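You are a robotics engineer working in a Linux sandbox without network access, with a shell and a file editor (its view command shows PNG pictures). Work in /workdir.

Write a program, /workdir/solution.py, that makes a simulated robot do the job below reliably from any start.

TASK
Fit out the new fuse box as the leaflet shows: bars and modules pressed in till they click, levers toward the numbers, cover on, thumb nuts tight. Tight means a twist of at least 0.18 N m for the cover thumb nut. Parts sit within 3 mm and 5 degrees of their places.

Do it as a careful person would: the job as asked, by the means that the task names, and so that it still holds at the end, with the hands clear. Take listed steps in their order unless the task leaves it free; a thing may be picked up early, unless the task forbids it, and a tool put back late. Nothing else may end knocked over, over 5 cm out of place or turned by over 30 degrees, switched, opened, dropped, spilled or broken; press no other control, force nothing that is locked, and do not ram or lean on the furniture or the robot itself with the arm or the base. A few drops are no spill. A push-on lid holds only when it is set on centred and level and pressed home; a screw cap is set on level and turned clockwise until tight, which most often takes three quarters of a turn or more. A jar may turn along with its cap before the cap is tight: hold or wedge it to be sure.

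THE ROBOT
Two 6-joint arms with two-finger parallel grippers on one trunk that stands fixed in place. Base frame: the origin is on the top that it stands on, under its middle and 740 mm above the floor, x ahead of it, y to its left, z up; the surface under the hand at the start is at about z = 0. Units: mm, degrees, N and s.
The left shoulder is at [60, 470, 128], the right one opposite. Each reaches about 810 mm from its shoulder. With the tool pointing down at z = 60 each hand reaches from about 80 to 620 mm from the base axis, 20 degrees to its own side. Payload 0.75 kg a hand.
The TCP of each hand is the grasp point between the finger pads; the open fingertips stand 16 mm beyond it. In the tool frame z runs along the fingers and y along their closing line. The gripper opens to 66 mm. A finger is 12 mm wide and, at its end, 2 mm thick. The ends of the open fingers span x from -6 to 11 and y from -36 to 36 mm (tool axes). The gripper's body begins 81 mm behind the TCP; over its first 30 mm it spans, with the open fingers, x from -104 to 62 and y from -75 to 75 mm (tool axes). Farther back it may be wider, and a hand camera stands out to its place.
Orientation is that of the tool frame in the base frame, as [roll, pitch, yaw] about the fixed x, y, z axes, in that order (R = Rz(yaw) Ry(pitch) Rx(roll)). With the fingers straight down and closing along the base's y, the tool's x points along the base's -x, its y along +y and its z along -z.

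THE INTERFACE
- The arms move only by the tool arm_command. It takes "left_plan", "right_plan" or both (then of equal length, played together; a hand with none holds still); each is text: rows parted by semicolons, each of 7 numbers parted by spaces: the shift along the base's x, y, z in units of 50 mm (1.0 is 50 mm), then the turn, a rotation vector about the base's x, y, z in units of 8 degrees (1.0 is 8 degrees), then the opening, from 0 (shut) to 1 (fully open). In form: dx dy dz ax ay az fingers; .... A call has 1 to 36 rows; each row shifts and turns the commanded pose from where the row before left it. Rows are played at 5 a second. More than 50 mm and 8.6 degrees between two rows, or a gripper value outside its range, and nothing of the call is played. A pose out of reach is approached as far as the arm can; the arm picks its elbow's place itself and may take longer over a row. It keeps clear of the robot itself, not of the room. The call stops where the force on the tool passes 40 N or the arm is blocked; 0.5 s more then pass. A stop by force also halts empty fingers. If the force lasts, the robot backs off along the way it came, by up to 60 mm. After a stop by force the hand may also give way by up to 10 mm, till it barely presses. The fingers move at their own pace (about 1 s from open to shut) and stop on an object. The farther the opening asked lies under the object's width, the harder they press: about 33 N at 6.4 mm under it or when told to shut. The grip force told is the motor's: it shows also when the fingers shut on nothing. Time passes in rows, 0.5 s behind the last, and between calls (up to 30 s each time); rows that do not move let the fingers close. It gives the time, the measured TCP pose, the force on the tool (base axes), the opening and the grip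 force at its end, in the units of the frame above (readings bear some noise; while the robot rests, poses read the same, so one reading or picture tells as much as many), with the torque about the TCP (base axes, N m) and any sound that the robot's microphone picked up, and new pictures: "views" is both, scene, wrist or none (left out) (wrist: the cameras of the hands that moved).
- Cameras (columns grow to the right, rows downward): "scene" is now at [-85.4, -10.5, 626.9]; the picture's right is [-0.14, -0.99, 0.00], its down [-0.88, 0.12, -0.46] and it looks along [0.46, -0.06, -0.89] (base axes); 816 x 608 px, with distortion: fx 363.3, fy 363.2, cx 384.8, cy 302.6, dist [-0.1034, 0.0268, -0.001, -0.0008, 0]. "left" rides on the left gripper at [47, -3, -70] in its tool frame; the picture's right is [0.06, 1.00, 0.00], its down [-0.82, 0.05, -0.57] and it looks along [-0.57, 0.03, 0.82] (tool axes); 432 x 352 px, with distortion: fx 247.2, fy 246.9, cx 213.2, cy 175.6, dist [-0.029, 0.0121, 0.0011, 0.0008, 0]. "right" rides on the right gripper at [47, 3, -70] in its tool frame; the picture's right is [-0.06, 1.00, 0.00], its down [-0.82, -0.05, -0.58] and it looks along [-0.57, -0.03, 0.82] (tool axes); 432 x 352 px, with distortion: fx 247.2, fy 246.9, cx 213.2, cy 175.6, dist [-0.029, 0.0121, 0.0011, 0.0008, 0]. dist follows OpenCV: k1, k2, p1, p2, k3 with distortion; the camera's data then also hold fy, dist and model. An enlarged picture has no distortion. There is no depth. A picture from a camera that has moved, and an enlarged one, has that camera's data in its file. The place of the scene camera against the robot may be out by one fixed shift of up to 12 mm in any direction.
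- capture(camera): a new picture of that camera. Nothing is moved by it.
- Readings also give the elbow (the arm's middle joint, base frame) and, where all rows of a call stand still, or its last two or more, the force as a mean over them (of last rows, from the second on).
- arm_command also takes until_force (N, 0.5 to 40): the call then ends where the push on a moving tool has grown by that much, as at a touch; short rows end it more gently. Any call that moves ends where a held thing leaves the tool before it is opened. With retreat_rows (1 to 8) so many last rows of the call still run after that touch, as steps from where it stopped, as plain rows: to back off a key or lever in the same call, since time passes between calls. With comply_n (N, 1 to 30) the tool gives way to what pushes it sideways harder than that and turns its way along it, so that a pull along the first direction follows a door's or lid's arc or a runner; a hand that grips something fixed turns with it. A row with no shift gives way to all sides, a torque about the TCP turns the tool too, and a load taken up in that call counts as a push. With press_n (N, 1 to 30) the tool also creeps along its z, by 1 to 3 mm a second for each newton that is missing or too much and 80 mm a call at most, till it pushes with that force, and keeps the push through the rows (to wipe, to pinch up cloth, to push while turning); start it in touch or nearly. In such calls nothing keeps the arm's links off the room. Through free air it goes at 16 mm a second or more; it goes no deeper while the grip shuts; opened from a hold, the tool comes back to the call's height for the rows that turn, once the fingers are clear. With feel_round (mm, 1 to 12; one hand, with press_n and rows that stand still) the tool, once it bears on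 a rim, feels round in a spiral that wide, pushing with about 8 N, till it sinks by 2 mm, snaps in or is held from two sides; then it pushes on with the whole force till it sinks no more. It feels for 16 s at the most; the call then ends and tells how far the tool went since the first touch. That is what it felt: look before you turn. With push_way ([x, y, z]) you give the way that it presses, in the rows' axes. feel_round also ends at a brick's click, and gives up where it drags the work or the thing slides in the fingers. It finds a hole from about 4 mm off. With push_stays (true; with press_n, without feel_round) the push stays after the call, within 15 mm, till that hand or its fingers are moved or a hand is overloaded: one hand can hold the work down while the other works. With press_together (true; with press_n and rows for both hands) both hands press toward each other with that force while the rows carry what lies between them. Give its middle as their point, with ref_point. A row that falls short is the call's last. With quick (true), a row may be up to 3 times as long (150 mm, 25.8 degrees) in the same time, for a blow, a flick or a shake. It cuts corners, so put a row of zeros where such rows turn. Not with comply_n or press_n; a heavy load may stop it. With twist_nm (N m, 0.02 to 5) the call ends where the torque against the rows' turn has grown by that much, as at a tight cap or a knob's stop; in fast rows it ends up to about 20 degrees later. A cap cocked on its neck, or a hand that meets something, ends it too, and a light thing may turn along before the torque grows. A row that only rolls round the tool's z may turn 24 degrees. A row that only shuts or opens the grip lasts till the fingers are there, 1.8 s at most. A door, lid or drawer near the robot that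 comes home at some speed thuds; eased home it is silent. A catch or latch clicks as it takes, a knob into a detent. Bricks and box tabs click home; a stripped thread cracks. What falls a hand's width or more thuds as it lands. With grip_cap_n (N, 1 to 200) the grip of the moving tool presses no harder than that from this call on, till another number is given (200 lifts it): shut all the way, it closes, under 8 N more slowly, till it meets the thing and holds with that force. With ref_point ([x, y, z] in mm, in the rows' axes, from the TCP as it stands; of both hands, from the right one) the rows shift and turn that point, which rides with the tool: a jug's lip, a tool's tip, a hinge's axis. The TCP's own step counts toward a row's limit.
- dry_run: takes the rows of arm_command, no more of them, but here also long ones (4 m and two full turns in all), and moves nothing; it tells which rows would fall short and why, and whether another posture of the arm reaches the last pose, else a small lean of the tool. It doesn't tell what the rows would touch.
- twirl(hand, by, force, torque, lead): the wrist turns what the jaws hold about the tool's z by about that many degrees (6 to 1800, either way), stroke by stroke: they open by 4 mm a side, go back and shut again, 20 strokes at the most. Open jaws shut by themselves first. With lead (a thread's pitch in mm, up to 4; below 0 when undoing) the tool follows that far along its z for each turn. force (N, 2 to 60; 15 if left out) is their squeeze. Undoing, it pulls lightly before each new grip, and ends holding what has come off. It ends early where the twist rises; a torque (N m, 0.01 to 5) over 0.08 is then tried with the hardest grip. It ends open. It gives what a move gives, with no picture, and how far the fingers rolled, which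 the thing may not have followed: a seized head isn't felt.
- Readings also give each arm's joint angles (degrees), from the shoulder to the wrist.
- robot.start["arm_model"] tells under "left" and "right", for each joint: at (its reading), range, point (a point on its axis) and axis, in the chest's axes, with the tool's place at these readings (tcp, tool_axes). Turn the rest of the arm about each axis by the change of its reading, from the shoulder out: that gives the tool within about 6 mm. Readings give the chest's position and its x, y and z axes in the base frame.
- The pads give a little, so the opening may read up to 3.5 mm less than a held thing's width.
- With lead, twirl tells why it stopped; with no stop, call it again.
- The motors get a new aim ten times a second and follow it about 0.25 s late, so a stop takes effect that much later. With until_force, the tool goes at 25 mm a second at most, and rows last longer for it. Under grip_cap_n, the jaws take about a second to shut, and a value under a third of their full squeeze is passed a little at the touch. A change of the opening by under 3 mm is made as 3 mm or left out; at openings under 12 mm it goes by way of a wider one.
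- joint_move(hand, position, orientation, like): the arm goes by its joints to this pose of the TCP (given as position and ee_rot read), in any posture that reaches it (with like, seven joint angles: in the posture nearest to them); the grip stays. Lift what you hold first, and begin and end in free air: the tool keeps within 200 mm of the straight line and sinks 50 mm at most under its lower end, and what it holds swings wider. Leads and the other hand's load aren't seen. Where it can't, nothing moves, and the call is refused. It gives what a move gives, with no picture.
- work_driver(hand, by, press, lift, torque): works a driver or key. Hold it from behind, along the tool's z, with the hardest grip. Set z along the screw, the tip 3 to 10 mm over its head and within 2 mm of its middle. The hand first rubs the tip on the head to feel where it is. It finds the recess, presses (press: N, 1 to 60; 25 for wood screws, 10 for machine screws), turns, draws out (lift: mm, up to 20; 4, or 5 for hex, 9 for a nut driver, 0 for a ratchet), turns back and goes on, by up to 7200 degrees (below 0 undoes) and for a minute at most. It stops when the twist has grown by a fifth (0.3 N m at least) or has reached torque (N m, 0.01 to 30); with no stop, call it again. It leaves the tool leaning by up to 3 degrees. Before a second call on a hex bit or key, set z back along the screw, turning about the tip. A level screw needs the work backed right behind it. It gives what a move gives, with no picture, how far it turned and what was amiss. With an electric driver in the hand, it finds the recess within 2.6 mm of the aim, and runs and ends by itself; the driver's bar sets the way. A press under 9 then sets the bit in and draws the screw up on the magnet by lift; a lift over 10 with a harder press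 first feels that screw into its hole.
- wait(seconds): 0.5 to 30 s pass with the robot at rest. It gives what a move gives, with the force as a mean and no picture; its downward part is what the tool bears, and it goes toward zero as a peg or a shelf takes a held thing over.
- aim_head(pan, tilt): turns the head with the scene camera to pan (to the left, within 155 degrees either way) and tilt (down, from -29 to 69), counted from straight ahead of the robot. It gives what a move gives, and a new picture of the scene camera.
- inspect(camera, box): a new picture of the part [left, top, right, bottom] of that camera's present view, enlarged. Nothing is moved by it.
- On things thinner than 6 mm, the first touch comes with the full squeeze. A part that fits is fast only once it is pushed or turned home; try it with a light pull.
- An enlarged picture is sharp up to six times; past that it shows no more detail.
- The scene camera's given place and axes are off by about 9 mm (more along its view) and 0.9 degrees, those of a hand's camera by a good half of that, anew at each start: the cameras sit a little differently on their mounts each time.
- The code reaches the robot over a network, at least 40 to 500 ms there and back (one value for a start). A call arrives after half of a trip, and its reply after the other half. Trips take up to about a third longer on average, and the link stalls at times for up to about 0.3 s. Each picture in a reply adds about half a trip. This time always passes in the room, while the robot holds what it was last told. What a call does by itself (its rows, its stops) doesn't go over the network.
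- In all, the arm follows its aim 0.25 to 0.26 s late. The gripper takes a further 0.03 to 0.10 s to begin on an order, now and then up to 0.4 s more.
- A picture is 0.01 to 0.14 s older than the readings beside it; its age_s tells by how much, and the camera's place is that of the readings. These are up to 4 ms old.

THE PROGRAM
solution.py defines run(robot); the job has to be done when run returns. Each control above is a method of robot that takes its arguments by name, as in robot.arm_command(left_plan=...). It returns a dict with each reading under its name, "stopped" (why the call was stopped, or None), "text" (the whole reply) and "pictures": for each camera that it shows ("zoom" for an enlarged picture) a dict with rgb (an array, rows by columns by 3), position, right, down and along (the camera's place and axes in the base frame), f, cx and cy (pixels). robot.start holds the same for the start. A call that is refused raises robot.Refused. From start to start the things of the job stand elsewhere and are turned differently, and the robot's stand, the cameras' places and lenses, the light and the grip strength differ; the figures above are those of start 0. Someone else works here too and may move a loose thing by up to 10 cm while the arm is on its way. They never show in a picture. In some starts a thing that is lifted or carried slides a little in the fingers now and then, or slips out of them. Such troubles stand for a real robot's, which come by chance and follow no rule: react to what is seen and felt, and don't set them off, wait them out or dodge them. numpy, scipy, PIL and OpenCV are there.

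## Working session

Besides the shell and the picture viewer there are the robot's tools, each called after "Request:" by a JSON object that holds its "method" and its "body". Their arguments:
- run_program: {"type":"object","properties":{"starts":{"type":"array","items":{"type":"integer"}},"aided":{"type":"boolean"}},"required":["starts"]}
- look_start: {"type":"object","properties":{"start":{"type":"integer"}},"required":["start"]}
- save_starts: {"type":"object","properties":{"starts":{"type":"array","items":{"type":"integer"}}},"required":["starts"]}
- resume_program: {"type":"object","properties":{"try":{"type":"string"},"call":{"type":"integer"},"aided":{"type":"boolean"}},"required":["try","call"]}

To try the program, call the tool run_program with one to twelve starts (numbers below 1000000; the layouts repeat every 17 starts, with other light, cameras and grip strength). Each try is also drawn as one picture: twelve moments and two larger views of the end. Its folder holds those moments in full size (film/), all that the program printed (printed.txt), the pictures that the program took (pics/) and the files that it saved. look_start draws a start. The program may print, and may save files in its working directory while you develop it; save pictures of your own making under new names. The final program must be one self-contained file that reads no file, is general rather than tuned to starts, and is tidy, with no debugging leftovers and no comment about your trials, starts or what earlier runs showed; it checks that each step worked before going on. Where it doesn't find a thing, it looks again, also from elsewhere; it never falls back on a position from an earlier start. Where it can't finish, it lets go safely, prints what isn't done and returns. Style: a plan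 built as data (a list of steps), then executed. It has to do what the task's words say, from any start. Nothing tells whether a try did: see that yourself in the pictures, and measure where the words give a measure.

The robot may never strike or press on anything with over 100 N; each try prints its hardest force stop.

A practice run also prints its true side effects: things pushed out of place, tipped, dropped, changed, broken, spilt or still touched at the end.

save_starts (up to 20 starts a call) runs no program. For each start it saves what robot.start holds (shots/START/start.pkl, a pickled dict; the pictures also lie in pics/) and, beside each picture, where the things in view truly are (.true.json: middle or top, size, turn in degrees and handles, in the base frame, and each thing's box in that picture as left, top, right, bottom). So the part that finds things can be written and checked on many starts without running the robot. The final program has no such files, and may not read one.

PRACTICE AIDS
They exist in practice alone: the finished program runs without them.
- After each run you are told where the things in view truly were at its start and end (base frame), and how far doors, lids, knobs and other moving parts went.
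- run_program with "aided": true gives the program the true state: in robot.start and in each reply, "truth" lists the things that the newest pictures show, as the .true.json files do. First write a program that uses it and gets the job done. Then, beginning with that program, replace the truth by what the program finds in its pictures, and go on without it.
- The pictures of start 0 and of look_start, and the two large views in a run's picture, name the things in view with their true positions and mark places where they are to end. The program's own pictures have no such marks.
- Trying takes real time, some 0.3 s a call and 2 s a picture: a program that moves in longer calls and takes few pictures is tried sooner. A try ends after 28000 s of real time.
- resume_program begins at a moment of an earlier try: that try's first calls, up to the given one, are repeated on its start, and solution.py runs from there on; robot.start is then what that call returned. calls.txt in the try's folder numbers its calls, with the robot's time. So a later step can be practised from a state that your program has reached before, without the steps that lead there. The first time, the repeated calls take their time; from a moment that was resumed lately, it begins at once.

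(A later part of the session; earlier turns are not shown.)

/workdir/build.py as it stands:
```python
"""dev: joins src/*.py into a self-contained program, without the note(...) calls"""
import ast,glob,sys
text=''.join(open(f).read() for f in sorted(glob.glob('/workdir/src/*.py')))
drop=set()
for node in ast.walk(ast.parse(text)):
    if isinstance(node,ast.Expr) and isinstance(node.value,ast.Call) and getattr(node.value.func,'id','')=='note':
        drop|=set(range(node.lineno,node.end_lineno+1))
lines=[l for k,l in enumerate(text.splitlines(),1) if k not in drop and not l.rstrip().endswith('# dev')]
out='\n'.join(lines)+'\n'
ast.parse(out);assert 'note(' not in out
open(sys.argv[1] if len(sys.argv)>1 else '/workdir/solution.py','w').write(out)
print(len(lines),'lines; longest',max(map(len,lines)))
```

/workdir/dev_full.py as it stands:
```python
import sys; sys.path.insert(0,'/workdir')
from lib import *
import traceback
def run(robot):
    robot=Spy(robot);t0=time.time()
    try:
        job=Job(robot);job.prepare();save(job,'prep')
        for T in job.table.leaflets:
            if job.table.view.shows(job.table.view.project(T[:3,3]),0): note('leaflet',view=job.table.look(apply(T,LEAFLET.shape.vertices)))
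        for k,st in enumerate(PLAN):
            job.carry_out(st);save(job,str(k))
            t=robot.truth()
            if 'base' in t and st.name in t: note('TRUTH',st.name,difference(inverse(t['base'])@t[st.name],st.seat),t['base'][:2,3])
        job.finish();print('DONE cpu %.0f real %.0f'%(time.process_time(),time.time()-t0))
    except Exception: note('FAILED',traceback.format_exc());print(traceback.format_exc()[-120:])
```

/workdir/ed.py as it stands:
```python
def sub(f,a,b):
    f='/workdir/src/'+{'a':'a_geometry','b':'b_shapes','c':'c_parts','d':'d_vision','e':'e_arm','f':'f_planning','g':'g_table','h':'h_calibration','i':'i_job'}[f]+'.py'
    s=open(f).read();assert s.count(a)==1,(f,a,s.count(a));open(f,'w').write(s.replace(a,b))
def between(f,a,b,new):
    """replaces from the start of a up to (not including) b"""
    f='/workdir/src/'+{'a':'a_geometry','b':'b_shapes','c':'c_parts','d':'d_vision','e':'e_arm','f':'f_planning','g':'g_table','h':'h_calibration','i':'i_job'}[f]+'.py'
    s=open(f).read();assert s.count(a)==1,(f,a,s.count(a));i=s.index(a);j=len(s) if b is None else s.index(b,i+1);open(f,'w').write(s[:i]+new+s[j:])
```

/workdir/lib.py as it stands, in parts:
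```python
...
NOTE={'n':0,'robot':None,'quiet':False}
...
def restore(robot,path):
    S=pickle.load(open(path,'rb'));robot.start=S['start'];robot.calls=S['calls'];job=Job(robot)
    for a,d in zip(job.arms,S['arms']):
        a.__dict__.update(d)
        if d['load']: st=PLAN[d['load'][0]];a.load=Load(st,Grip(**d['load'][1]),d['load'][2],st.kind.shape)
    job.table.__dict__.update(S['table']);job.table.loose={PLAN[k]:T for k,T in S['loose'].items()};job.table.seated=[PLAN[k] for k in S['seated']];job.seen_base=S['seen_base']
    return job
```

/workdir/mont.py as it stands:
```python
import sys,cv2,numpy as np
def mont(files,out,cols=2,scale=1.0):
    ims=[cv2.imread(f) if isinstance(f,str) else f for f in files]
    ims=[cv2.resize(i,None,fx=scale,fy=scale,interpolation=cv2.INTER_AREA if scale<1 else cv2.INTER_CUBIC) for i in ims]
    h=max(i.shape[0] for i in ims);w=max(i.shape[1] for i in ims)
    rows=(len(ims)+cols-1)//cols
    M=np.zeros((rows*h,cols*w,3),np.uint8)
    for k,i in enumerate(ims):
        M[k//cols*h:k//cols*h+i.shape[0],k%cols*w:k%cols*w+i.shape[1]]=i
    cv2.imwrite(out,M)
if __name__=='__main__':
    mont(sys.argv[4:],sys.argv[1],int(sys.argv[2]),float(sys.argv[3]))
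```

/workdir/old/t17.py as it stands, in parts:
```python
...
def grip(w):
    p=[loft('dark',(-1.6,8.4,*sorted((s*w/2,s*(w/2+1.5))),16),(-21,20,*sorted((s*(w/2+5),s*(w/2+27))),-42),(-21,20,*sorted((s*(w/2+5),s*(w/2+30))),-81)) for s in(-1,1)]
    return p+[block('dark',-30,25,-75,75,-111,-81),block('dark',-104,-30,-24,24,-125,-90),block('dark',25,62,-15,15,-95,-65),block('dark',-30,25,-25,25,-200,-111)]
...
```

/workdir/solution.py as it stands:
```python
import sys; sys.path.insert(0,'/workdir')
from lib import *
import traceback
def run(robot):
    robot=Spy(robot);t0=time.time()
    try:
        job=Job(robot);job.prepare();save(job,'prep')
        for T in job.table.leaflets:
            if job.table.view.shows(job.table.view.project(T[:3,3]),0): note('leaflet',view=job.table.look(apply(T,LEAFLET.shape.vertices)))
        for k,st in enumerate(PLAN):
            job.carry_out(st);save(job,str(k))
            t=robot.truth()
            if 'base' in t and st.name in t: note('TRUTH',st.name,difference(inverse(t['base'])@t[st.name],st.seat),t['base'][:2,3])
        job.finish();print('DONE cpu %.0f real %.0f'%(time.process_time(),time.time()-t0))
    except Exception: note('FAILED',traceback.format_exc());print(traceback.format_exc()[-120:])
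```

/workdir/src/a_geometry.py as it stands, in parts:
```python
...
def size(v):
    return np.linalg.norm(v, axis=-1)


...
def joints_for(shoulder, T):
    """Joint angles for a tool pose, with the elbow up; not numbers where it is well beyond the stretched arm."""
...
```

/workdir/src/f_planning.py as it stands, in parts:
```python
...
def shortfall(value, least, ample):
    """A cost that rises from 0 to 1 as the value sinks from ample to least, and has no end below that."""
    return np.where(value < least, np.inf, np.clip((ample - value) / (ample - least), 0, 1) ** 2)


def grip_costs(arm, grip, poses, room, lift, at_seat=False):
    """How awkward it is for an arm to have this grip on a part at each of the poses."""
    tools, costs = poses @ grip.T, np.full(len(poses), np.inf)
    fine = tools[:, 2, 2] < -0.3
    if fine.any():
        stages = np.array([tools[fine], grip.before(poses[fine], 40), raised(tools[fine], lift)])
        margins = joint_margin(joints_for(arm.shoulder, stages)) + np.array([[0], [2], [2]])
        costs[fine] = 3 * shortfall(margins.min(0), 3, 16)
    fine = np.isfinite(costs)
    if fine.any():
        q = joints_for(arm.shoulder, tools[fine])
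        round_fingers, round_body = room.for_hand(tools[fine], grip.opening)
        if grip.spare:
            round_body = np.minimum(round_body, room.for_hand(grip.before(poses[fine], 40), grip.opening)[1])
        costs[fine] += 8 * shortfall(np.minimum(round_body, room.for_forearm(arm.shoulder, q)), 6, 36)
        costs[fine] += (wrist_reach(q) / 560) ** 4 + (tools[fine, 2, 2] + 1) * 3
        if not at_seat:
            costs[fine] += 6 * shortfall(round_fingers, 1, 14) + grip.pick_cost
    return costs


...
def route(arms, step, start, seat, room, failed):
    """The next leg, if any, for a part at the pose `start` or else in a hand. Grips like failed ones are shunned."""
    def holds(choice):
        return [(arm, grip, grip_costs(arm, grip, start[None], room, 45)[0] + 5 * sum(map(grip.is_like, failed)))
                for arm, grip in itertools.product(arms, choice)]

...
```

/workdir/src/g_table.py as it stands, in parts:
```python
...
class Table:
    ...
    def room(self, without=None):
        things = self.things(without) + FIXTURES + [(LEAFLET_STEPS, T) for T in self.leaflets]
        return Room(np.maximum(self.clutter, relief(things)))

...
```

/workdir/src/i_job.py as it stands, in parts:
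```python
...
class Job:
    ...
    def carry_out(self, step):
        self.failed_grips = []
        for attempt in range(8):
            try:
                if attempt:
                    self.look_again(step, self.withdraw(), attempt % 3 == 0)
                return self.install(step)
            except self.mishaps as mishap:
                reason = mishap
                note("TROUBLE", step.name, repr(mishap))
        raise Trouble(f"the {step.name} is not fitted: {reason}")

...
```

```bash
cd /workdir; cp -r src old/src_039; python build.py old/solution_039.py; for d in runs/039_start*; do echo == $d; grep -E "TROUBLE|TRUTH|shoved" $d/log.txt | cut -c1-170; done
```

```text
2276 lines; longest 120
== runs/039_start133
106 c180 t280 TRUTH neutral bar [ 0.1  0.   0.5  0.   0.  -0. ] [263. -30.]
179 c272 t411 TRUTH earth bar [  0.2  -0.2   0.5   0.    0.  180. ] [263. -30.]
246 c354 t516 TRUTH main switch [ 1.9 -0.6  0.7  0.   0.  -0. ] [263. -30.]
296 c412 t595 TRUTH earth leakage switch [ 2.   0.2  0.7  0.   0.  -0. ] [263. -30.]
329 c444 t632 TRUTH yellow breaker [ 1.   0.3  0.7  0.   0.  -0. ] [263. -30.]
362 c477 t669 TRUTH blue breaker [ 1.  -0.3  0.7  0.   0.  -0. ] [263. -30.]
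404 c517 t716 TRUTH orange breaker [ 1.   0.   0.7  0.   0.  -0. ] [263. -30.]
446 c556 t759 TRUTH green breaker [ 1.  -0.6  0.7  0.   0.  -0. ] [263. -30.]
482 c591 t800 TRUTH purple breaker [ 1.  -0.2  0.7  0.   0.  -0. ] [263. -30.]
532 c647 t873 TRUTH blank module [ 1.  -0.9  1.7  0.   0.  -0. ] [263. -30.]
565 c679 t918 TRUTH cover [-0.   0.   0.8  0.   0.  -0. ] [263. -30.]
672 c832 t1242 TRUTH first thumb nut [ -0.1   0.4   0.8   0.    0.  -19. ] [263. -31.]
780 c982 t1568 TRUTH second thumb nut [ -0.1  -0.5   0.8   0.    0.  134. ] [263. -31.]
== runs/039_start134
94 c182 t275 TROUBLE neutral bar Trouble('the left arm was stopped (stopped in row 1 (left hand): the held thing left the tool; the commanded pose is now the measured one
123 c232 t332 TROUBLE neutral bar Trouble('it is not where it was seen')
204 c343 t470 TRUTH neutral bar [   0.1   -0.3    0.5   -0.    -0.  -180. ] [201. -41.]
268 c427 t583 TRUTH earth bar [ 0.1 -0.4  0.5  0.   0.   0. ] [201. -41.]
321 c487 t672 TRUTH main switch [-0.1 -0.1  1.7  0.   0.   0. ] [201. -41.]
374 c547 t754 TRUTH earth leakage switch [-0.4 -0.7  0.7  0.   0.   0. ] [201. -41.]
385 c558 t773 TROUBLE yellow breaker Trouble('the right arm was stopped (stopped in row 4 (right hand): the held thing left the tool; the commanded pose is now the measur
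440 c623 t849 TRUTH yellow breaker [-1.4 -0.1  0.7  0.   0.   0. ] [201. -41.]
451 c634 t866 TROUBLE blue breaker Trouble('the right arm was stopped (stopped in row 4 (right hand): the held thing left the tool; the commanded pose is now the measured
499 c689 t932 TRUTH blue breaker [-0.5 -0.5  0.7  0.   0.   0. ] [201. -41.]
529 c719 t975 TRUTH orange breaker [ 0.2 -0.   1.7  0.   0.   0. ] [201. -41.]
568 c757 t1028 TRUTH green breaker [-1.  -0.2  0.7  0.   0.   0. ] [201. -41.]
601 c789 t1073 TRUTH purple breaker [-0.1 -0.6  0.7  0.   0.   0. ] [201. -41.]
644 c848 t1151 TROUBLE blank module Trouble('it has slid in the fingers')
666 c879 t1195 TROUBLE blank module Trouble('the right arm was stopped (stopped in row 5 (right hand): the held thing left the tool; the commanded pose is now the measure
716 c928 t1255 TRUTH blank module [-0.3 -0.4  0.7  0.   0.   0. ] [201. -41.]
776 c981 t1327 TRUTH cover [-0.3  1.   0.8  0.   0.   0. ] [201. -41.]
869 c1106 t1620 TRUTH first thumb nut [ 0.3 -0.2  0.8  0.   0.  19. ] [201. -41.]
965 c1241 t1925 TRUTH second thumb nut [ -0.2  -0.    0.8   0.    0.  -55. ] [202. -42.]
== runs/039_start135
101 c179 t296 TRUTH neutral bar [1.1 0.2 0.5 0.  0.  0. ] [ 286. -107.]
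165 c262 t430 TRUTH earth bar [  1.1  -0.4   0.5   0.    0.  179. ] [ 286. -107.]
215 c319 t518 TRUTH main switch [ 1.   1.2  0.7  0.   0.  -1. ] [ 286. -107.]
279 c399 t643 TRUTH earth leakage switch [ 1.   0.6  0.7  0.   0.  -1. ] [ 286. -107.]
315 c433 t687 TRUTH yellow breaker [1.  0.1 0.7 0.  0.  0. ] [ 286. -107.]
351 c468 t732 TRUTH blue breaker [ 1.  -0.2  0.7  0.   0.   0. ] [ 286. -107.]
384 c500 t774 TRUTH orange breaker [ 1.  -0.5  1.7  0.   0.   0. ] [ 286. -107.]
420 c535 t819 TRUTH green breaker [1.  0.2 0.7 0.  0.  0. ] [ 286. -107.]
467 c589 t897 TRUTH purple breaker [ 1.  -0.1  1.7  0.   0.   0. ] [ 286. -107.]
517 c646 t979 TRUTH blank module [ 1.  -0.4  0.7  0.   0.   0. ] [ 286. -107.]
553 c681 t1029 TRUTH cover [ 1.  -0.   0.8  0.   0.   0. ] [ 286. -107.]
646 c828 t1359 TRUTH first thumb nut [-1.   0.7  0.8  0.   0.  48. ] [ 286. -108.]
734 c945 t1658 TRUTH second thumb nut [-1.  -0.7  0.8  0.   0.  67. ] [ 286. -108.]
== runs/039_start141
102 c182 t252 TRUTH neutral bar [  0.1  -0.5   0.5   0.    0.  180. ] [204.  68.]
166 c262 t354 TRUTH earth bar [ -0.4  -1.    0.5   0.    0.  180. ] [204.  68.]
205 c302 t408 TRUTH main switch [0.7 0.5 0.7 0.  0.  0. ] [204.  68.]
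261 c365 t492 TRUTH earth leakage switch [-1.2 -0.1  0.7  0.   0.   0. ] [204.  68.]
297 c400 t538 TRUTH yellow breaker [-0.2 -1.   0.7  0.   0.   0. ] [204.  68.]
330 c432 t573 TRUTH blue breaker [-0.  -0.9  1.7  0.   0.   0. ] [204.  68.]
363 c464 t609 TRUTH orange breaker [-1.  -1.7  0.7  0.   0.   0. ] [204.  68.]
396 c496 t648 TRUTH green breaker [-0.8 -0.6  0.7  0.   0.  -1. ] [204.  68.]
438 c538 t696 TRUTH purple breaker [-0.8 -1.5  0.7  0.   0.   0. ] [204.  68.]
505 c619 t797 TRUTH blank module [-0.6 -0.4  0.7  0.   0.   0. ] [204.  68.]
565 c672 t859 TRUTH cover [-1.   0.1  0.8  0.   0.   0. ] [204.  68.]
675 c828 t1173 TRUTH first thumb nut [  -0.8    0.     0.8   -0.    -0.  -148. ] [204.  68.]
768 c961 t1460 TRUTH second thumb nut [  -0.8   -0.5    0.8   -0.    -0.  -120. ] [204.  68.]
== runs/039_start147
114 c200 t346 TRUTH neutral bar [ 0.1  0.3  0.5  0.   0.  -0. ] [263.  -1.]
124 c211 t368 TROUBLE earth bar Trouble('the fingers are not at it')
145 c241 t407 TROUBLE earth bar Trouble('the place is out of reach')
164 c269 t446 TROUBLE earth bar Trouble('it can be neither gripped nor pushed')
185 c300 t492 TROUBLE earth bar Trouble('the place is out of reach')
267 c409 t647 TRUTH earth bar [-0.2  0.4  0.5  0.   0.  -0. ] [263.  -1.]
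317 c467 t734 TRUTH main switch [ 0.6 -0.7  0.7  0.   0.  -0. ] [263.  -1.]
370 c531 t828 TRUTH earth leakage switch [-0.3  0.6  0.7  0.   0.   1. ] [263.  -1.]
403 c563 t877 TRUTH yellow breaker [-0.2  0.9  0.7  0.   0.   1. ] [263.  -1.]
442 c601 t931 TRUTH blue breaker [ 0.1  0.1  0.7  0.   0.  -0. ] [263.  -1.]
472 c630 t975 TRUTH orange breaker [-0.8  0.2  1.7  0.   0.  -0. ] [263.  -1.]
519 c686 t1067 TRUTH green breaker [ 1.3  0.6  0.7  0.   0.  -0. ] [263.  -1.]
569 c745 t1162 TRUTH purple breaker [1.4 0.9 0.7 0.  0.  1. ] [263.  -1.]
616 c802 t1258 TRUTH blank module [1.5 1.1 0.7 0.  0.  1. ] [263.  -1.]
646 c831 t1298 TRUTH cover [ 0.   0.   0.8  0.   0.  -0. ] [263.  -1.]
739 c952 t1604 TRUTH first thumb nut [ 165.  -116.2  -74.2    0.     0.    37. ] [263.  -1.]
835 c1089 t1928 TRUTH second thumb nut [-196.4   -0.4    0.8    0.     0.    78. ] [263.   0.]
```

View /workdir/runs/039_start134/film.png

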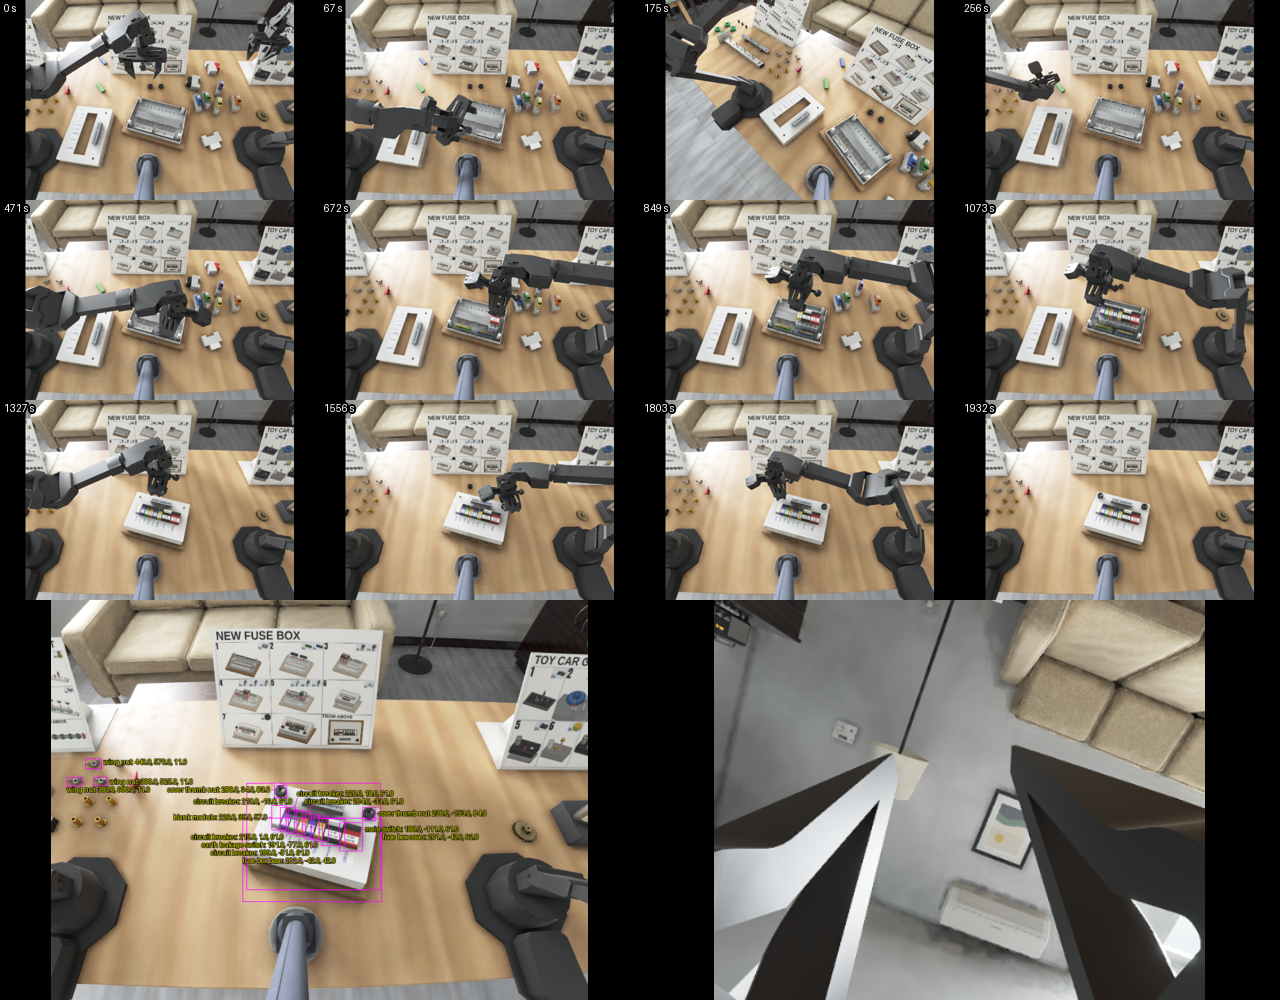

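```bash
cd /workdir; sed -n 114,235p runs/039_start147/log.txt | grep -v " find " | cut -c1-200
```

```text
114 c200 t346 TRUTH neutral bar [ 0.1  0.3  0.5  0.   0.  -0. ] [263.  -1.]
115 c200 t346 leg earth bar left 39 24.14 False False [543.2 434.    0. ] [0. 0. 1.]
116 c203 t358 loose earth bar 0.45 0.46 0.72 [ 0.2 -2.6 -0.1 -0.6  0.2  0. ]
117 c205 t362 at 28 [ 1.2 -0.1 -3.3 -0.1 -0.1  0.1] [-2.9, 0.9, 0.9]
118 c206 t362 loose earth bar 0.64 0.64 0.88 [ 5.8  0.3  2.  -0.  -0.  -0.3]
119 c207 t364 at 10 [ 0.2  0.7 -1.6 -0.   0.2  0.4] [0.8, 0.1, 0.6]
120 c208 t364 loose earth bar 0.62 0.64 0.86 [ 1.6 -0.4  0.5 -0.1  0.   0. ]
121 c209 t366 at 0 [ 1.2  0.   0.2 -0.1 -0.1  0.1] [0.7, 0.5, 1.9]
122 c211 t368 loose earth bar 0.64 0.64 0.87 [-3.2 -2.3 -0.1  0.2  0.1 -0.3]
123 c211 t368 grip [-1.   1.2  4.4 -0.3 -0.1 -0.2]
124 c211 t368 TROUBLE earth bar Trouble('the fingers are not at it')
126 c215 t374 follow True [0. 0. 0. 0. 0. 0.]
127 c216 t374 seat? earth bar 0.05 [-1.1 -2.1  3.3  1.  -1.3  0.5]
140 c237 t374 again -3.60 []
141 c237 t374 leg earth bar left 37 27.56 False False [522.6 356.1   0. ] [0. 0. 1.]
142 c239 t404 loose earth bar 0.58 0.58 0.86 [ 6.  -2.3 -0.1 -0.4  0.1 -0.1]
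143 c240 t407 at 28 [-0.3  0.9  2.8  0.2 -0.7  0.1] [-3.1, 0.0, 0.9]
144 c241 t407 loose earth bar 0.56 0.56 0.87 [ 3.9 -0.2  2.7  0.3 -0.1 -0.3]
145 c241 t407 TROUBLE earth bar Trouble('the place is out of reach')
147 c245 t413 follow True [0. 0. 0. 0. 0. 0.]
148 c246 t413 seat? earth bar 0.06 [-1.1 -2.1  3.3  1.  -1.3  0.5]
161 c267 t413 again -3.60 []
162 c267 t413 leg earth bar left 34 27.83 False False [123.3 194.9   0. ] [0. 0. 1.]
163 c269 t446 loose earth bar 0.38 0.44 0.55 [ 2.6  1.6 -6.3  0.4  0.1  4.8]
164 c269 t446 TROUBLE earth bar Trouble('it can be neither gripped nor pushed')
166 c272 t455 follow True [0. 0. 0. 0. 0. 0.]
167 c273 t455 seat? earth bar 0.06 [-1.1 -2.   3.3  1.2 -1.1  0.4]
180 c294 t455 again -3.60 []
181 c296 t482 again 42.00 []
182 c298 t485 again -42.00 []
183 c298 t485 leg earth bar left 34 27.14 False False [128.5 192.7   0. ] [0. 0. 1.]
184 c300 t492 loose earth bar 0.60 0.60 0.62 [ 6.1 -4.2  2.7  0.  -0.   0.1]
185 c300 t492 TROUBLE earth bar Trouble('the place is out of reach')
187 c305 t500 follow True [0. 0. 0. 0. 0. 0.]
188 c306 t500 seat? earth bar 0.06 [-0.9 -2.3  3.   0.7 -1.5  0.7]
201 c327 t500 again -3.60 []
202 c327 t500 leg earth bar left 34 31.00 False False [112.6 243.1   0. ] [0. 0. 1.]
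203 c329 t529 loose earth bar 0.60 0.60 0.62 [ 7.  -3.7  3.1  0.1 -0.1 -0.1]
204 c329 t529 leg earth bar left 21 40.66 False False [552.8 281.2   7. ] [0. 1. 0.]
205 c331 t536 loose earth bar 0.60 0.60 0.83 [-1.   1.3  0.  -0.5  0.3 -0.2]
206 c332 t539 at 28 [-0.6 -0.2  1.8  0.  -0.   0.1] [0.3, -0.8, 0.0]
207 c333 t539 loose earth bar 0.70 0.70 0.87 [-1.6  1.   1.2  0.  -0.3  0. ]
208 c334 t541 at 10 [ 0.1  0.2  0.7 -0.2 -0.1  0.1] [-1.2, 0.1, 0.8]
209 c335 t541 loose earth bar 0.70 0.69 0.88 [-0.4 -0.1  0.1  0.3 -0.   0.1]
210 c336 t543 at 0 [-0.3  0.1  0.5 -0.2  0.1  0.1] [0.6, -0.8, 1.6]
211 c337 t543 loose earth bar 0.66 0.66 0.83 [ 0.2  0.1  0.2  0.1 -0.   0.1]
212 c337 t543 grip [ 0.1  0.2  0.4 -0.2  0.   0.2]
213 c339 t545 load 0.62 0.62 21.90 [-0.1  0.  -0.4  0.   0.   0.4]
214 c341 t547 load 0.70 0.70 21.90 [-0.2  0.   0.2 -0.1 -0.  -0. ]
215 c343 t551 load 0.62 0.62 21.90 [-0.2  0.   0.1 -0.1 -0.2  0. ]
216 c345 t556 down [ 1.5 -0.9  1.  -0.  -0.5 -0.2] [-2.1, -0.2, 6.4]
217 c350 t560 loose earth bar 0.67 0.67 0.82 [ 2.2 -0.5  0.8 -0.  -0.2 -0.7]
218 c351 t562 leg earth bar left 32 22.91 False False [515.9 357.6   0. ] [0. 0. 1.]
219 c353 t569 loose earth bar 0.59 0.59 0.54 [-0.4 -0.7  1.5  0.4  0.1  0.1]
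220 c354 t571 at 28 [-0.5 -0.9  0.6  0.3  0.  -0. ] [0.7, 0.6, 1.5]
221 c355 t571 loose earth bar 0.49 0.49 0.53 [-0.   0.3 -0.2 -0.1  0.   0.3]
222 c356 t573 at 10 [ 0.3  0.3  0.1 -0.1  0.2  0.1] [0.1, 0.1, 1.6]
223 c357 t573 loose earth bar 0.47 0.48 0.49 [-0.2 -0.1  0.  -0.3  0.  -0.1]
224 c358 t575 at 0 [ 0.2 -0.4 -0.3  0.   0.1  0.3] [0.3, 0.8, 1.2]
225 c360 t577 loose earth bar 0.44 0.45 0.51 [ 1.4 -2.2 -0.   0.3  0.   1. ]
226 c360 t577 grip [-0.2 -0.5  1.4 -0.6  0.4 -0.3]
227 c362 t580 load 0.46 0.46 61.00 [-0.2  0.2  0.7 -0.2  0.7 -0. ]
228 c364 t582 load 0.72 0.73 61.00 [-0.1  0.  -0.   0.  -0.2 -0. ]
229 c366 t589 load 0.60 0.63 60.70 [-0.  -0.   0.2  0.1  0.2 -0. ]
230 c368 t594 down [ 0.4  0.6  1.6 -0.   0.   0.4] [-1.2, 1.8, 7.4]
231 c373 t599 loose earth bar 0.77 0.78 0.64 [0.3 0.2 0.  0.2 0.1 0.4]
232 c374 t601 leg earth bar left 0 2.02 True False [208.7  48.2  35.5] [0. 0. 1.]
233 c376 t605 loose earth bar 0.80 0.80 0.54 [ 0.6 -0.7  0.6 -0.1 -0.  -0.1]
234 c377 t608 at 28 [ 0.3 -0.6 -0.5  0.1 -0.   0.1] [-0.9, -0.8, 1.0]
235 c378 t608 loose earth bar 0.81 0.81 0.58 [-0.4 -0.3  0.2  0.2 -0.   0. ]
```

```bash
cd /workdir; cat p3.py | head -40; cat mc.py
```

```text
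from lib import *
class R: pass
def mapimg(t,step=None,extra=()):
    things=t.things()+FIXTURES+[(LEAFLET_STEPS,T) for T in t.leaflets]
    h=relief(things);im=np.dstack([np.clip(h*2.5,0,255),np.clip(h*2.5,0,255),np.clip(np.maximum(h,t.clutter)*2.5,0,255)]).astype(np.uint8)
    if step is not None: im[relief([(step.kind.shape,t.loose[step])])>0]=(0,255,0)
    return cv2.resize(im[130:440,120:840][::-1,::-1],None,fx=2,fy=2,interpolation=cv2.INTER_NEAREST)
def why(job,st):
    t=job.table;room=t.room(st);T=t.loose[st]
    for arm in job.arms:
        for k,g in enumerate(st.kind.grips):
            tool=(T@g.T)[None];q=joints_for(arm.shoulder,tool);m=joint_margin(q)[0];m2=joint_margin(joints_for(arm.shoulder,raised(tool,45)))[0]
            if tool[0,2,2]<-0.3 and m>-5:
                f,b=room.for_hand(tool,g.opening);print(arm.hand,k,'m %.0f %.0f f %.0f b %.0f fa %.0f'%(m,m2,f[0],b[0],room.for_forearm(arm.shoulder,q)[0]),'cost %.1f'%grip_costs(arm,g,T[None],room,45)[0])
if __name__=='__main__':
    ims=[]
    for run,state,k,at in (('029_start60','0',1,None),('029_start69','8',9,None),('029_start67','6',7,(306,-281,104))):
        r=R();r.Refused=Exception;job=restore(r,f'runs/{run}/state_{state}.pkl');t=job.table;st=PLAN[k]
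        if at: t.loose[st]=shift(*at[:2])@turn(2,at[2]+180)@st.kind.rests[1]
        print(run);why(job,st);ims.append(mapimg(t,st))
    mont(ims,'view/a.png',1,0.8)
# jittered layouts: how often has a part no grip at all?
from lib import *
import json
from scipy.spatial import cKDTree
NOTE['quiet']=True
class R: pass
def foot(kind,T):
    v=apply(T,kind.shape.vertices)[:,:2];h=v[ConvexHull(v).vertices];return np.vstack([np.linspace(a,b,30) for a,b in zip(h,np.roll(h,1,0))])
def inside(F,p): return cv2.pointPolygonTest(cv2.convexHull(np.float32(F)),tuple(map(float,p)),False)>=0
def layout(n):
    tr=json.load(open(f'/workdir/shots/{n}/pics/000_scene.true.json'))
    tr=tr if isinstance(tr,list) else tr[[k for k in tr if isinstance(tr[k],list)][0]]
    P=truth_poses(tr)
    if 'leaflet' in P: P['leaflet']=P['leaflet']@turn(2,90)
    return P
def arms():
    out=[]
    for h in SHOULDERS:
        a=R();a.hand=h;a.shoulder=SHOULDERS[h];a.load=None;out.append(a)
    return out
def jitter(P,name,rng):
    F={k:foot(KINDS[k],T) for k,T in P.items() if k!=name};tree=cKDTree(np.vstack(list(F.values())));kind=KINDS[name]
    for _ in range(200):
        m=apply(P[name],kind.shape.middle)*(1,1,0);p=m+np.r_[rng.uniform(-45,45,2),0]
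        T=pose(p)@turn(2,rng.uniform(0,360))@pose(-m)@P[name]
        if min(size((p-s)[:2]) for s in SHOULDERS.values())<578 and p[0]<605 and tree.query(foot(kind,T))[0].min()>20 and not any(inside(f,p[:2]) for f in F.values()): return T
def room_of(P,without): return Room(relief([(KINDS[k].shape if k!='leaflet' else LEAFLET_STEPS,T) for k,T in P.items() if k!=without]+FIXTURES))
if __name__=='__main__':
    rng=np.random.default_rng(int(sys.argv[1]));A=arms();bad=[];cnt=0
    for n in range(17):
        P=layout(n)
        if 'leaflet' not in P: continue
        for st in PLAN:
            if st.name not in P or 'breaker' in st.name or st.kind is COVER: continue
            room=room_of(P,st.name)
            for _ in range(12):
                T=jitter(P,st.name,rng)
                if T is None: continue
                cnt+=1
                if not any(np.isfinite(grip_costs(a,g,T[None],room,45)[0]) for gs in (lambda:st.kind.grips,lambda:st.kind.spare_grips) for g in gs() for a in A):
                    bad.append((n,st.name,T));print(n,st.name,apply(inverse(P['leaflet'])@T,st.kind.shape.middle),(inverse(P['leaflet'])@T)[:2,2],flush=True)
    print(len(bad),cnt);pickle.dump(bad,open(f'/tmp/bad{sys.argv[1]}.pkl','wb'))
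```

```bash
cd /workdir; cat > p4.py <<'EOF'
# first legs of all steps in saved layouts: elbow angle at the pick
from lib import *
NOTE['quiet']=True
class R: pass
for path in sorted(glob.glob('runs/03[3-9]_start*/state_prep.pkl')):
    r=R();r.Refused=Exception
    try: job=restore(r,path)
    except Exception as e: print(path,repr(e));continue
    t=job.table;out=[]
    for a in job.arms: a.drift=np.zeros(3)
    for st in PLAN:
        if st not in t.loose: continue
        T=t.loose[st]
        if min(size((T[:3,3]-s)[:2]) for s in SHOULDERS.values())>470:
            leg=route(job.arms,st,T,t.base@st.seat,t.room(st),[])
            if leg is None: out.append(st.name[:7]+' NONE')
            else: out.append('%s e%.0f c%.0f'%(st.name[:7],joints_for(leg.arm.shoulder,T@leg.grip.T)[2],leg.cost))
        del t.loose[st];t.seated.append(st)
    print(path[5:17],out,flush=True)
EOF
time timeout 560 python p4.py
```

```text
033_start103 ['neutral e72 c16', 'main sw e67 c28']
033_start105 ['neutral e88 c37', 'second  e75 c2']
033_start106 ['neutral e73 c35', 'earth b e62 c30', 'first t e42 c2', 'second  e81 c1']
033_start77/ ['neutral e58 c34', 'earth b e48 c37', 'second  e44 c17']
033_start92/ ['blank m e37 c28', 'second  e77 c16']
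036_start116 ['first t e67 c17']
036_start117 ['neutral e36 c54', 'main sw e87 c26', 'first t e69 c1', 'second  e39 c2']
036_start118 ['earth b e93 c31', 'second  e76 c18']
036_start124 ['neutral e83 c23', 'earth b e82 c30', 'main sw e74 c13']
036_start130 ['neutral e95 c29', 'earth b e91 c37', 'earth l e54 c21', 'first t e45 c17']
039_start133 ['first t e66 c17']
039_start134 ['neutral e34 c49', 'main sw e86 c26', 'first t e69 c1', 'second  e39 c2']
039_start135 ['earth b e90 c31', 'first t e47 c2']
039_start141 ['neutral e85 c25', 'earth b e83 c29', 'main sw e74 c13']
039_start147 ['neutral e95 c30', 'earth b e35 c24', 'earth l e54 c21', 'second  e41 c3']
real	0m33.615s
user	0m31.983s
sys	0m0.905s
```

```bash
cd /workdir; grep -h "^heard" runs/03*/replies.txt | sed 's/[0-9.]\+/N/g' | sort | uniq -c | sort -rn | head; grep -E "stroke" runs/039_start133/log.txt | cut -c1-260 | sed 's/; the commanded pose is now the measured one//' | awk 'NR>8 && NR<18'; for d in runs/039_start*; do grep -E "stroke" $d/log.txt | grep torque | sed 's/stopped in row [0-9]* (\([a-z]*\) hand): the torque grew by the amount asked[^[]*/ \1 /' | cut -c1-150; done
```

```text
    145 heard: snap
     17 heard: thud
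643 c784 t1146 stroke 8 0.77 179.73 None [1.4, -2.0, -0.2] [0.13, 0.0, 0.01] 23.90
648 c792 t1168 stroke 9 0.83 179.22 None [0.8, -4.2, -2.9] [0.02, 0.02, 0.02] 23.90
653 c799 t1188 stroke 10 -0.02 179.62 None [1.3, -4.6, -0.3] [0.23, -0.06, 0.0] 23.90
658 c807 t1210 stroke 11 -0.46 178.25 None [0.9, -6.2, -5.4] [0.05, 0.03, 0.19] 23.90
663 c817 t1227 stroke 12 -0.97 5.21 stopped in row 3 (left hand): the torque grew by the amount asked [0.4, 0.2, 0.4] [-0.15, 0.02, -0.2] 23.90
668 c826 t1237 stroke 13 -0.41 7.04 stopped in row 3 (left hand): the torque grew by the amount asked [0.6, 0.6, -0.8] [-0.1, 0.04, -0.31] 23.90
716 c881 t1317 stroke 0 4.91 179.75 None [2.0, 3.7, -3.1] [0.03, 0.08, -0.02] 24.70
721 c888 t1337 stroke 1 5.01 179.52 None [0.4, 2.2, 1.6] [-0.07, -0.03, 0.02] 24.50
726 c896 t1358 stroke 2 4.33 179.67 None [1.4, 3.7, -0.3] [-0.13, 0.29, 0.0] 24.50
663 c817 t1227 stroke 12 -0.97 5.21  left [0.4, 0.2, 0.4] [-0.15, 0.02, -0.2] 23.90
668 c826 t1237 stroke 13 -0.41 7.04  left [0.6, 0.6, -0.8] [-0.1, 0.04, -0.31] 23.90
771 c968 t1549 stroke 11 -0.01 176.25  right [-0.7, 0.8, 2.4] [-0.02, -0.07, -0.18] 23.90
776 c976 t1563 stroke 12 -0.25 6.61  right [-0.8, 0.5, 4.4] [-0.17, 0.05, -0.12] 23.90
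860 c1089 t1601 stroke 12 0.03 10.44  right [0.0, 1.7, 1.5] [-0.15, -0.05, -0.25] 23.80
865 c1100 t1615 stroke 13 0.17 9.41  right [0.2, 2.0, 2.0] [-0.08, 0.04, -0.31] 23.80
956 c1227 t1911 stroke 12 0.72 12.54  right [0.6, 3.8, 4.0] [-0.23, 0.0, -0.29] 23.80
961 c1235 t1920 stroke 13 0.22 11.76  right [1.3, 3.5, 3.0] [-0.2, 0.03, -0.21] 23.80
637 c811 t1339 stroke 12 -0.67 11.54  left [0.7, 0.0, -1.0] [-0.06, 0.05, -0.22] 24.00
642 c822 t1354 stroke 13 -0.78 12.03  left [1.5, -0.7, 0.4] [-0.02, 0.06, -0.34] 24.00
725 c931 t1637 stroke 11 -0.01 178.32  right [0.8, -0.5, 4.1] [-0.16, 0.15, 0.0] 24.00
730 c939 t1652 stroke 12 -0.07 5.17  right [-0.4, 0.4, 3.1] [-0.13, -0.02, -0.32] 24.00
666 c813 t1158 stroke 12 -0.46 11.44  left [1.2, -0.9, 1.3] [0.02, 0.07, -0.26] 24.00
671 c822 t1168 stroke 13 -0.78 10.45  left [0.7, 0.2, 1.6] [0.01, 0.01, -0.21] 24.00
759 c947 t1447 stroke 12 -0.13 31.94  left [0.1, -0.5, 0.3] [0.11, 0.0, -0.31] 24.00
764 c955 t1456 stroke 13 -0.96 1.85  left [-0.1, 0.5, 1.1] [0.1, -0.01, -0.21] 24.00
730 c938 t1588 stroke 12 -0.62 26.76  right [-0.3, 0.2, 1.3] [-0.04, -0.08, -0.25] 23.90
735 c946 t1598 stroke 13 -1.17 2.72  right [-1.8, 0.3, 1.9] [-0.03, 0.08, -0.24] 24.80
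826 c1076 t1913 stroke 12 -0.01 14.74  left [0.1, -0.1, 0.4] [0.02, 0.13, -0.14] 23.90
831 c1083 t1922 stroke 13 -0.60 11.99  left [1.5, -1.1, 0.5] [-0.06, 0.09, -0.14] 23.90
```

```bash
cd /workdir; python - <<'EOF'
import sys;sys.path.insert(0,'/workdir')
from ed import *
sub('f','''            costs[fine] += 6 * shortfall(round_fingers, 1, 14) + grip.pick_cost''','''            costs[fine] += 6 * shortfall(round_fingers, 1, 14) + 30 * shortfall(q[:, 2], 20, 46) + grip.pick_cost''')
sub('f','[0] + 5 * sum(map(grip.is_like, failed)))','[0] + 7 * sum(map(grip.is_like, failed)))')
sub('i','for attempt in range(8):','for attempt in range(12):')
EOF
timeout 500 python p4.py; cp dev_full.py solution.py
```

```text
033_start103 ['neutral e72 c16', 'main sw e67 c28']
033_start105 ['neutral e88 c37', 'second  e75 c2']
033_start106 ['neutral e75 c36', 'earth b e62 c30', 'first t e42 c3', 'second  e81 c1']
033_start77/ ['neutral e58 c34', 'earth b e48 c37', 'second  e44 c17']
033_start92/ ['blank m e37 c32', 'second  e84 c16']
036_start116 ['first t e67 c17']
036_start117 ['neutral e36 c58', 'main sw e87 c26', 'first t e69 c1', 'second  e49 c2']
036_start118 ['earth b e93 c31', 'second  e76 c18']
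036_start124 ['neutral e83 c23', 'earth b e82 c30', 'main sw e74 c13']
036_start130 ['neutral e95 c29', 'earth b e91 c37', 'earth l e54 c21', 'first t e45 c17']
039_start133 ['first t e66 c17']
039_start134 ['neutral e34 c55', 'main sw e86 c26', 'first t e69 c1', 'second  e49 c2']
039_start135 ['earth b e90 c31', 'first t e47 c2']
039_start141 ['neutral e85 c25', 'earth b e83 c29', 'main sw e74 c13']
039_start147 ['neutral e95 c30', 'earth b e35 c29', 'earth l e54 c21', 'second  e41 c4']
```

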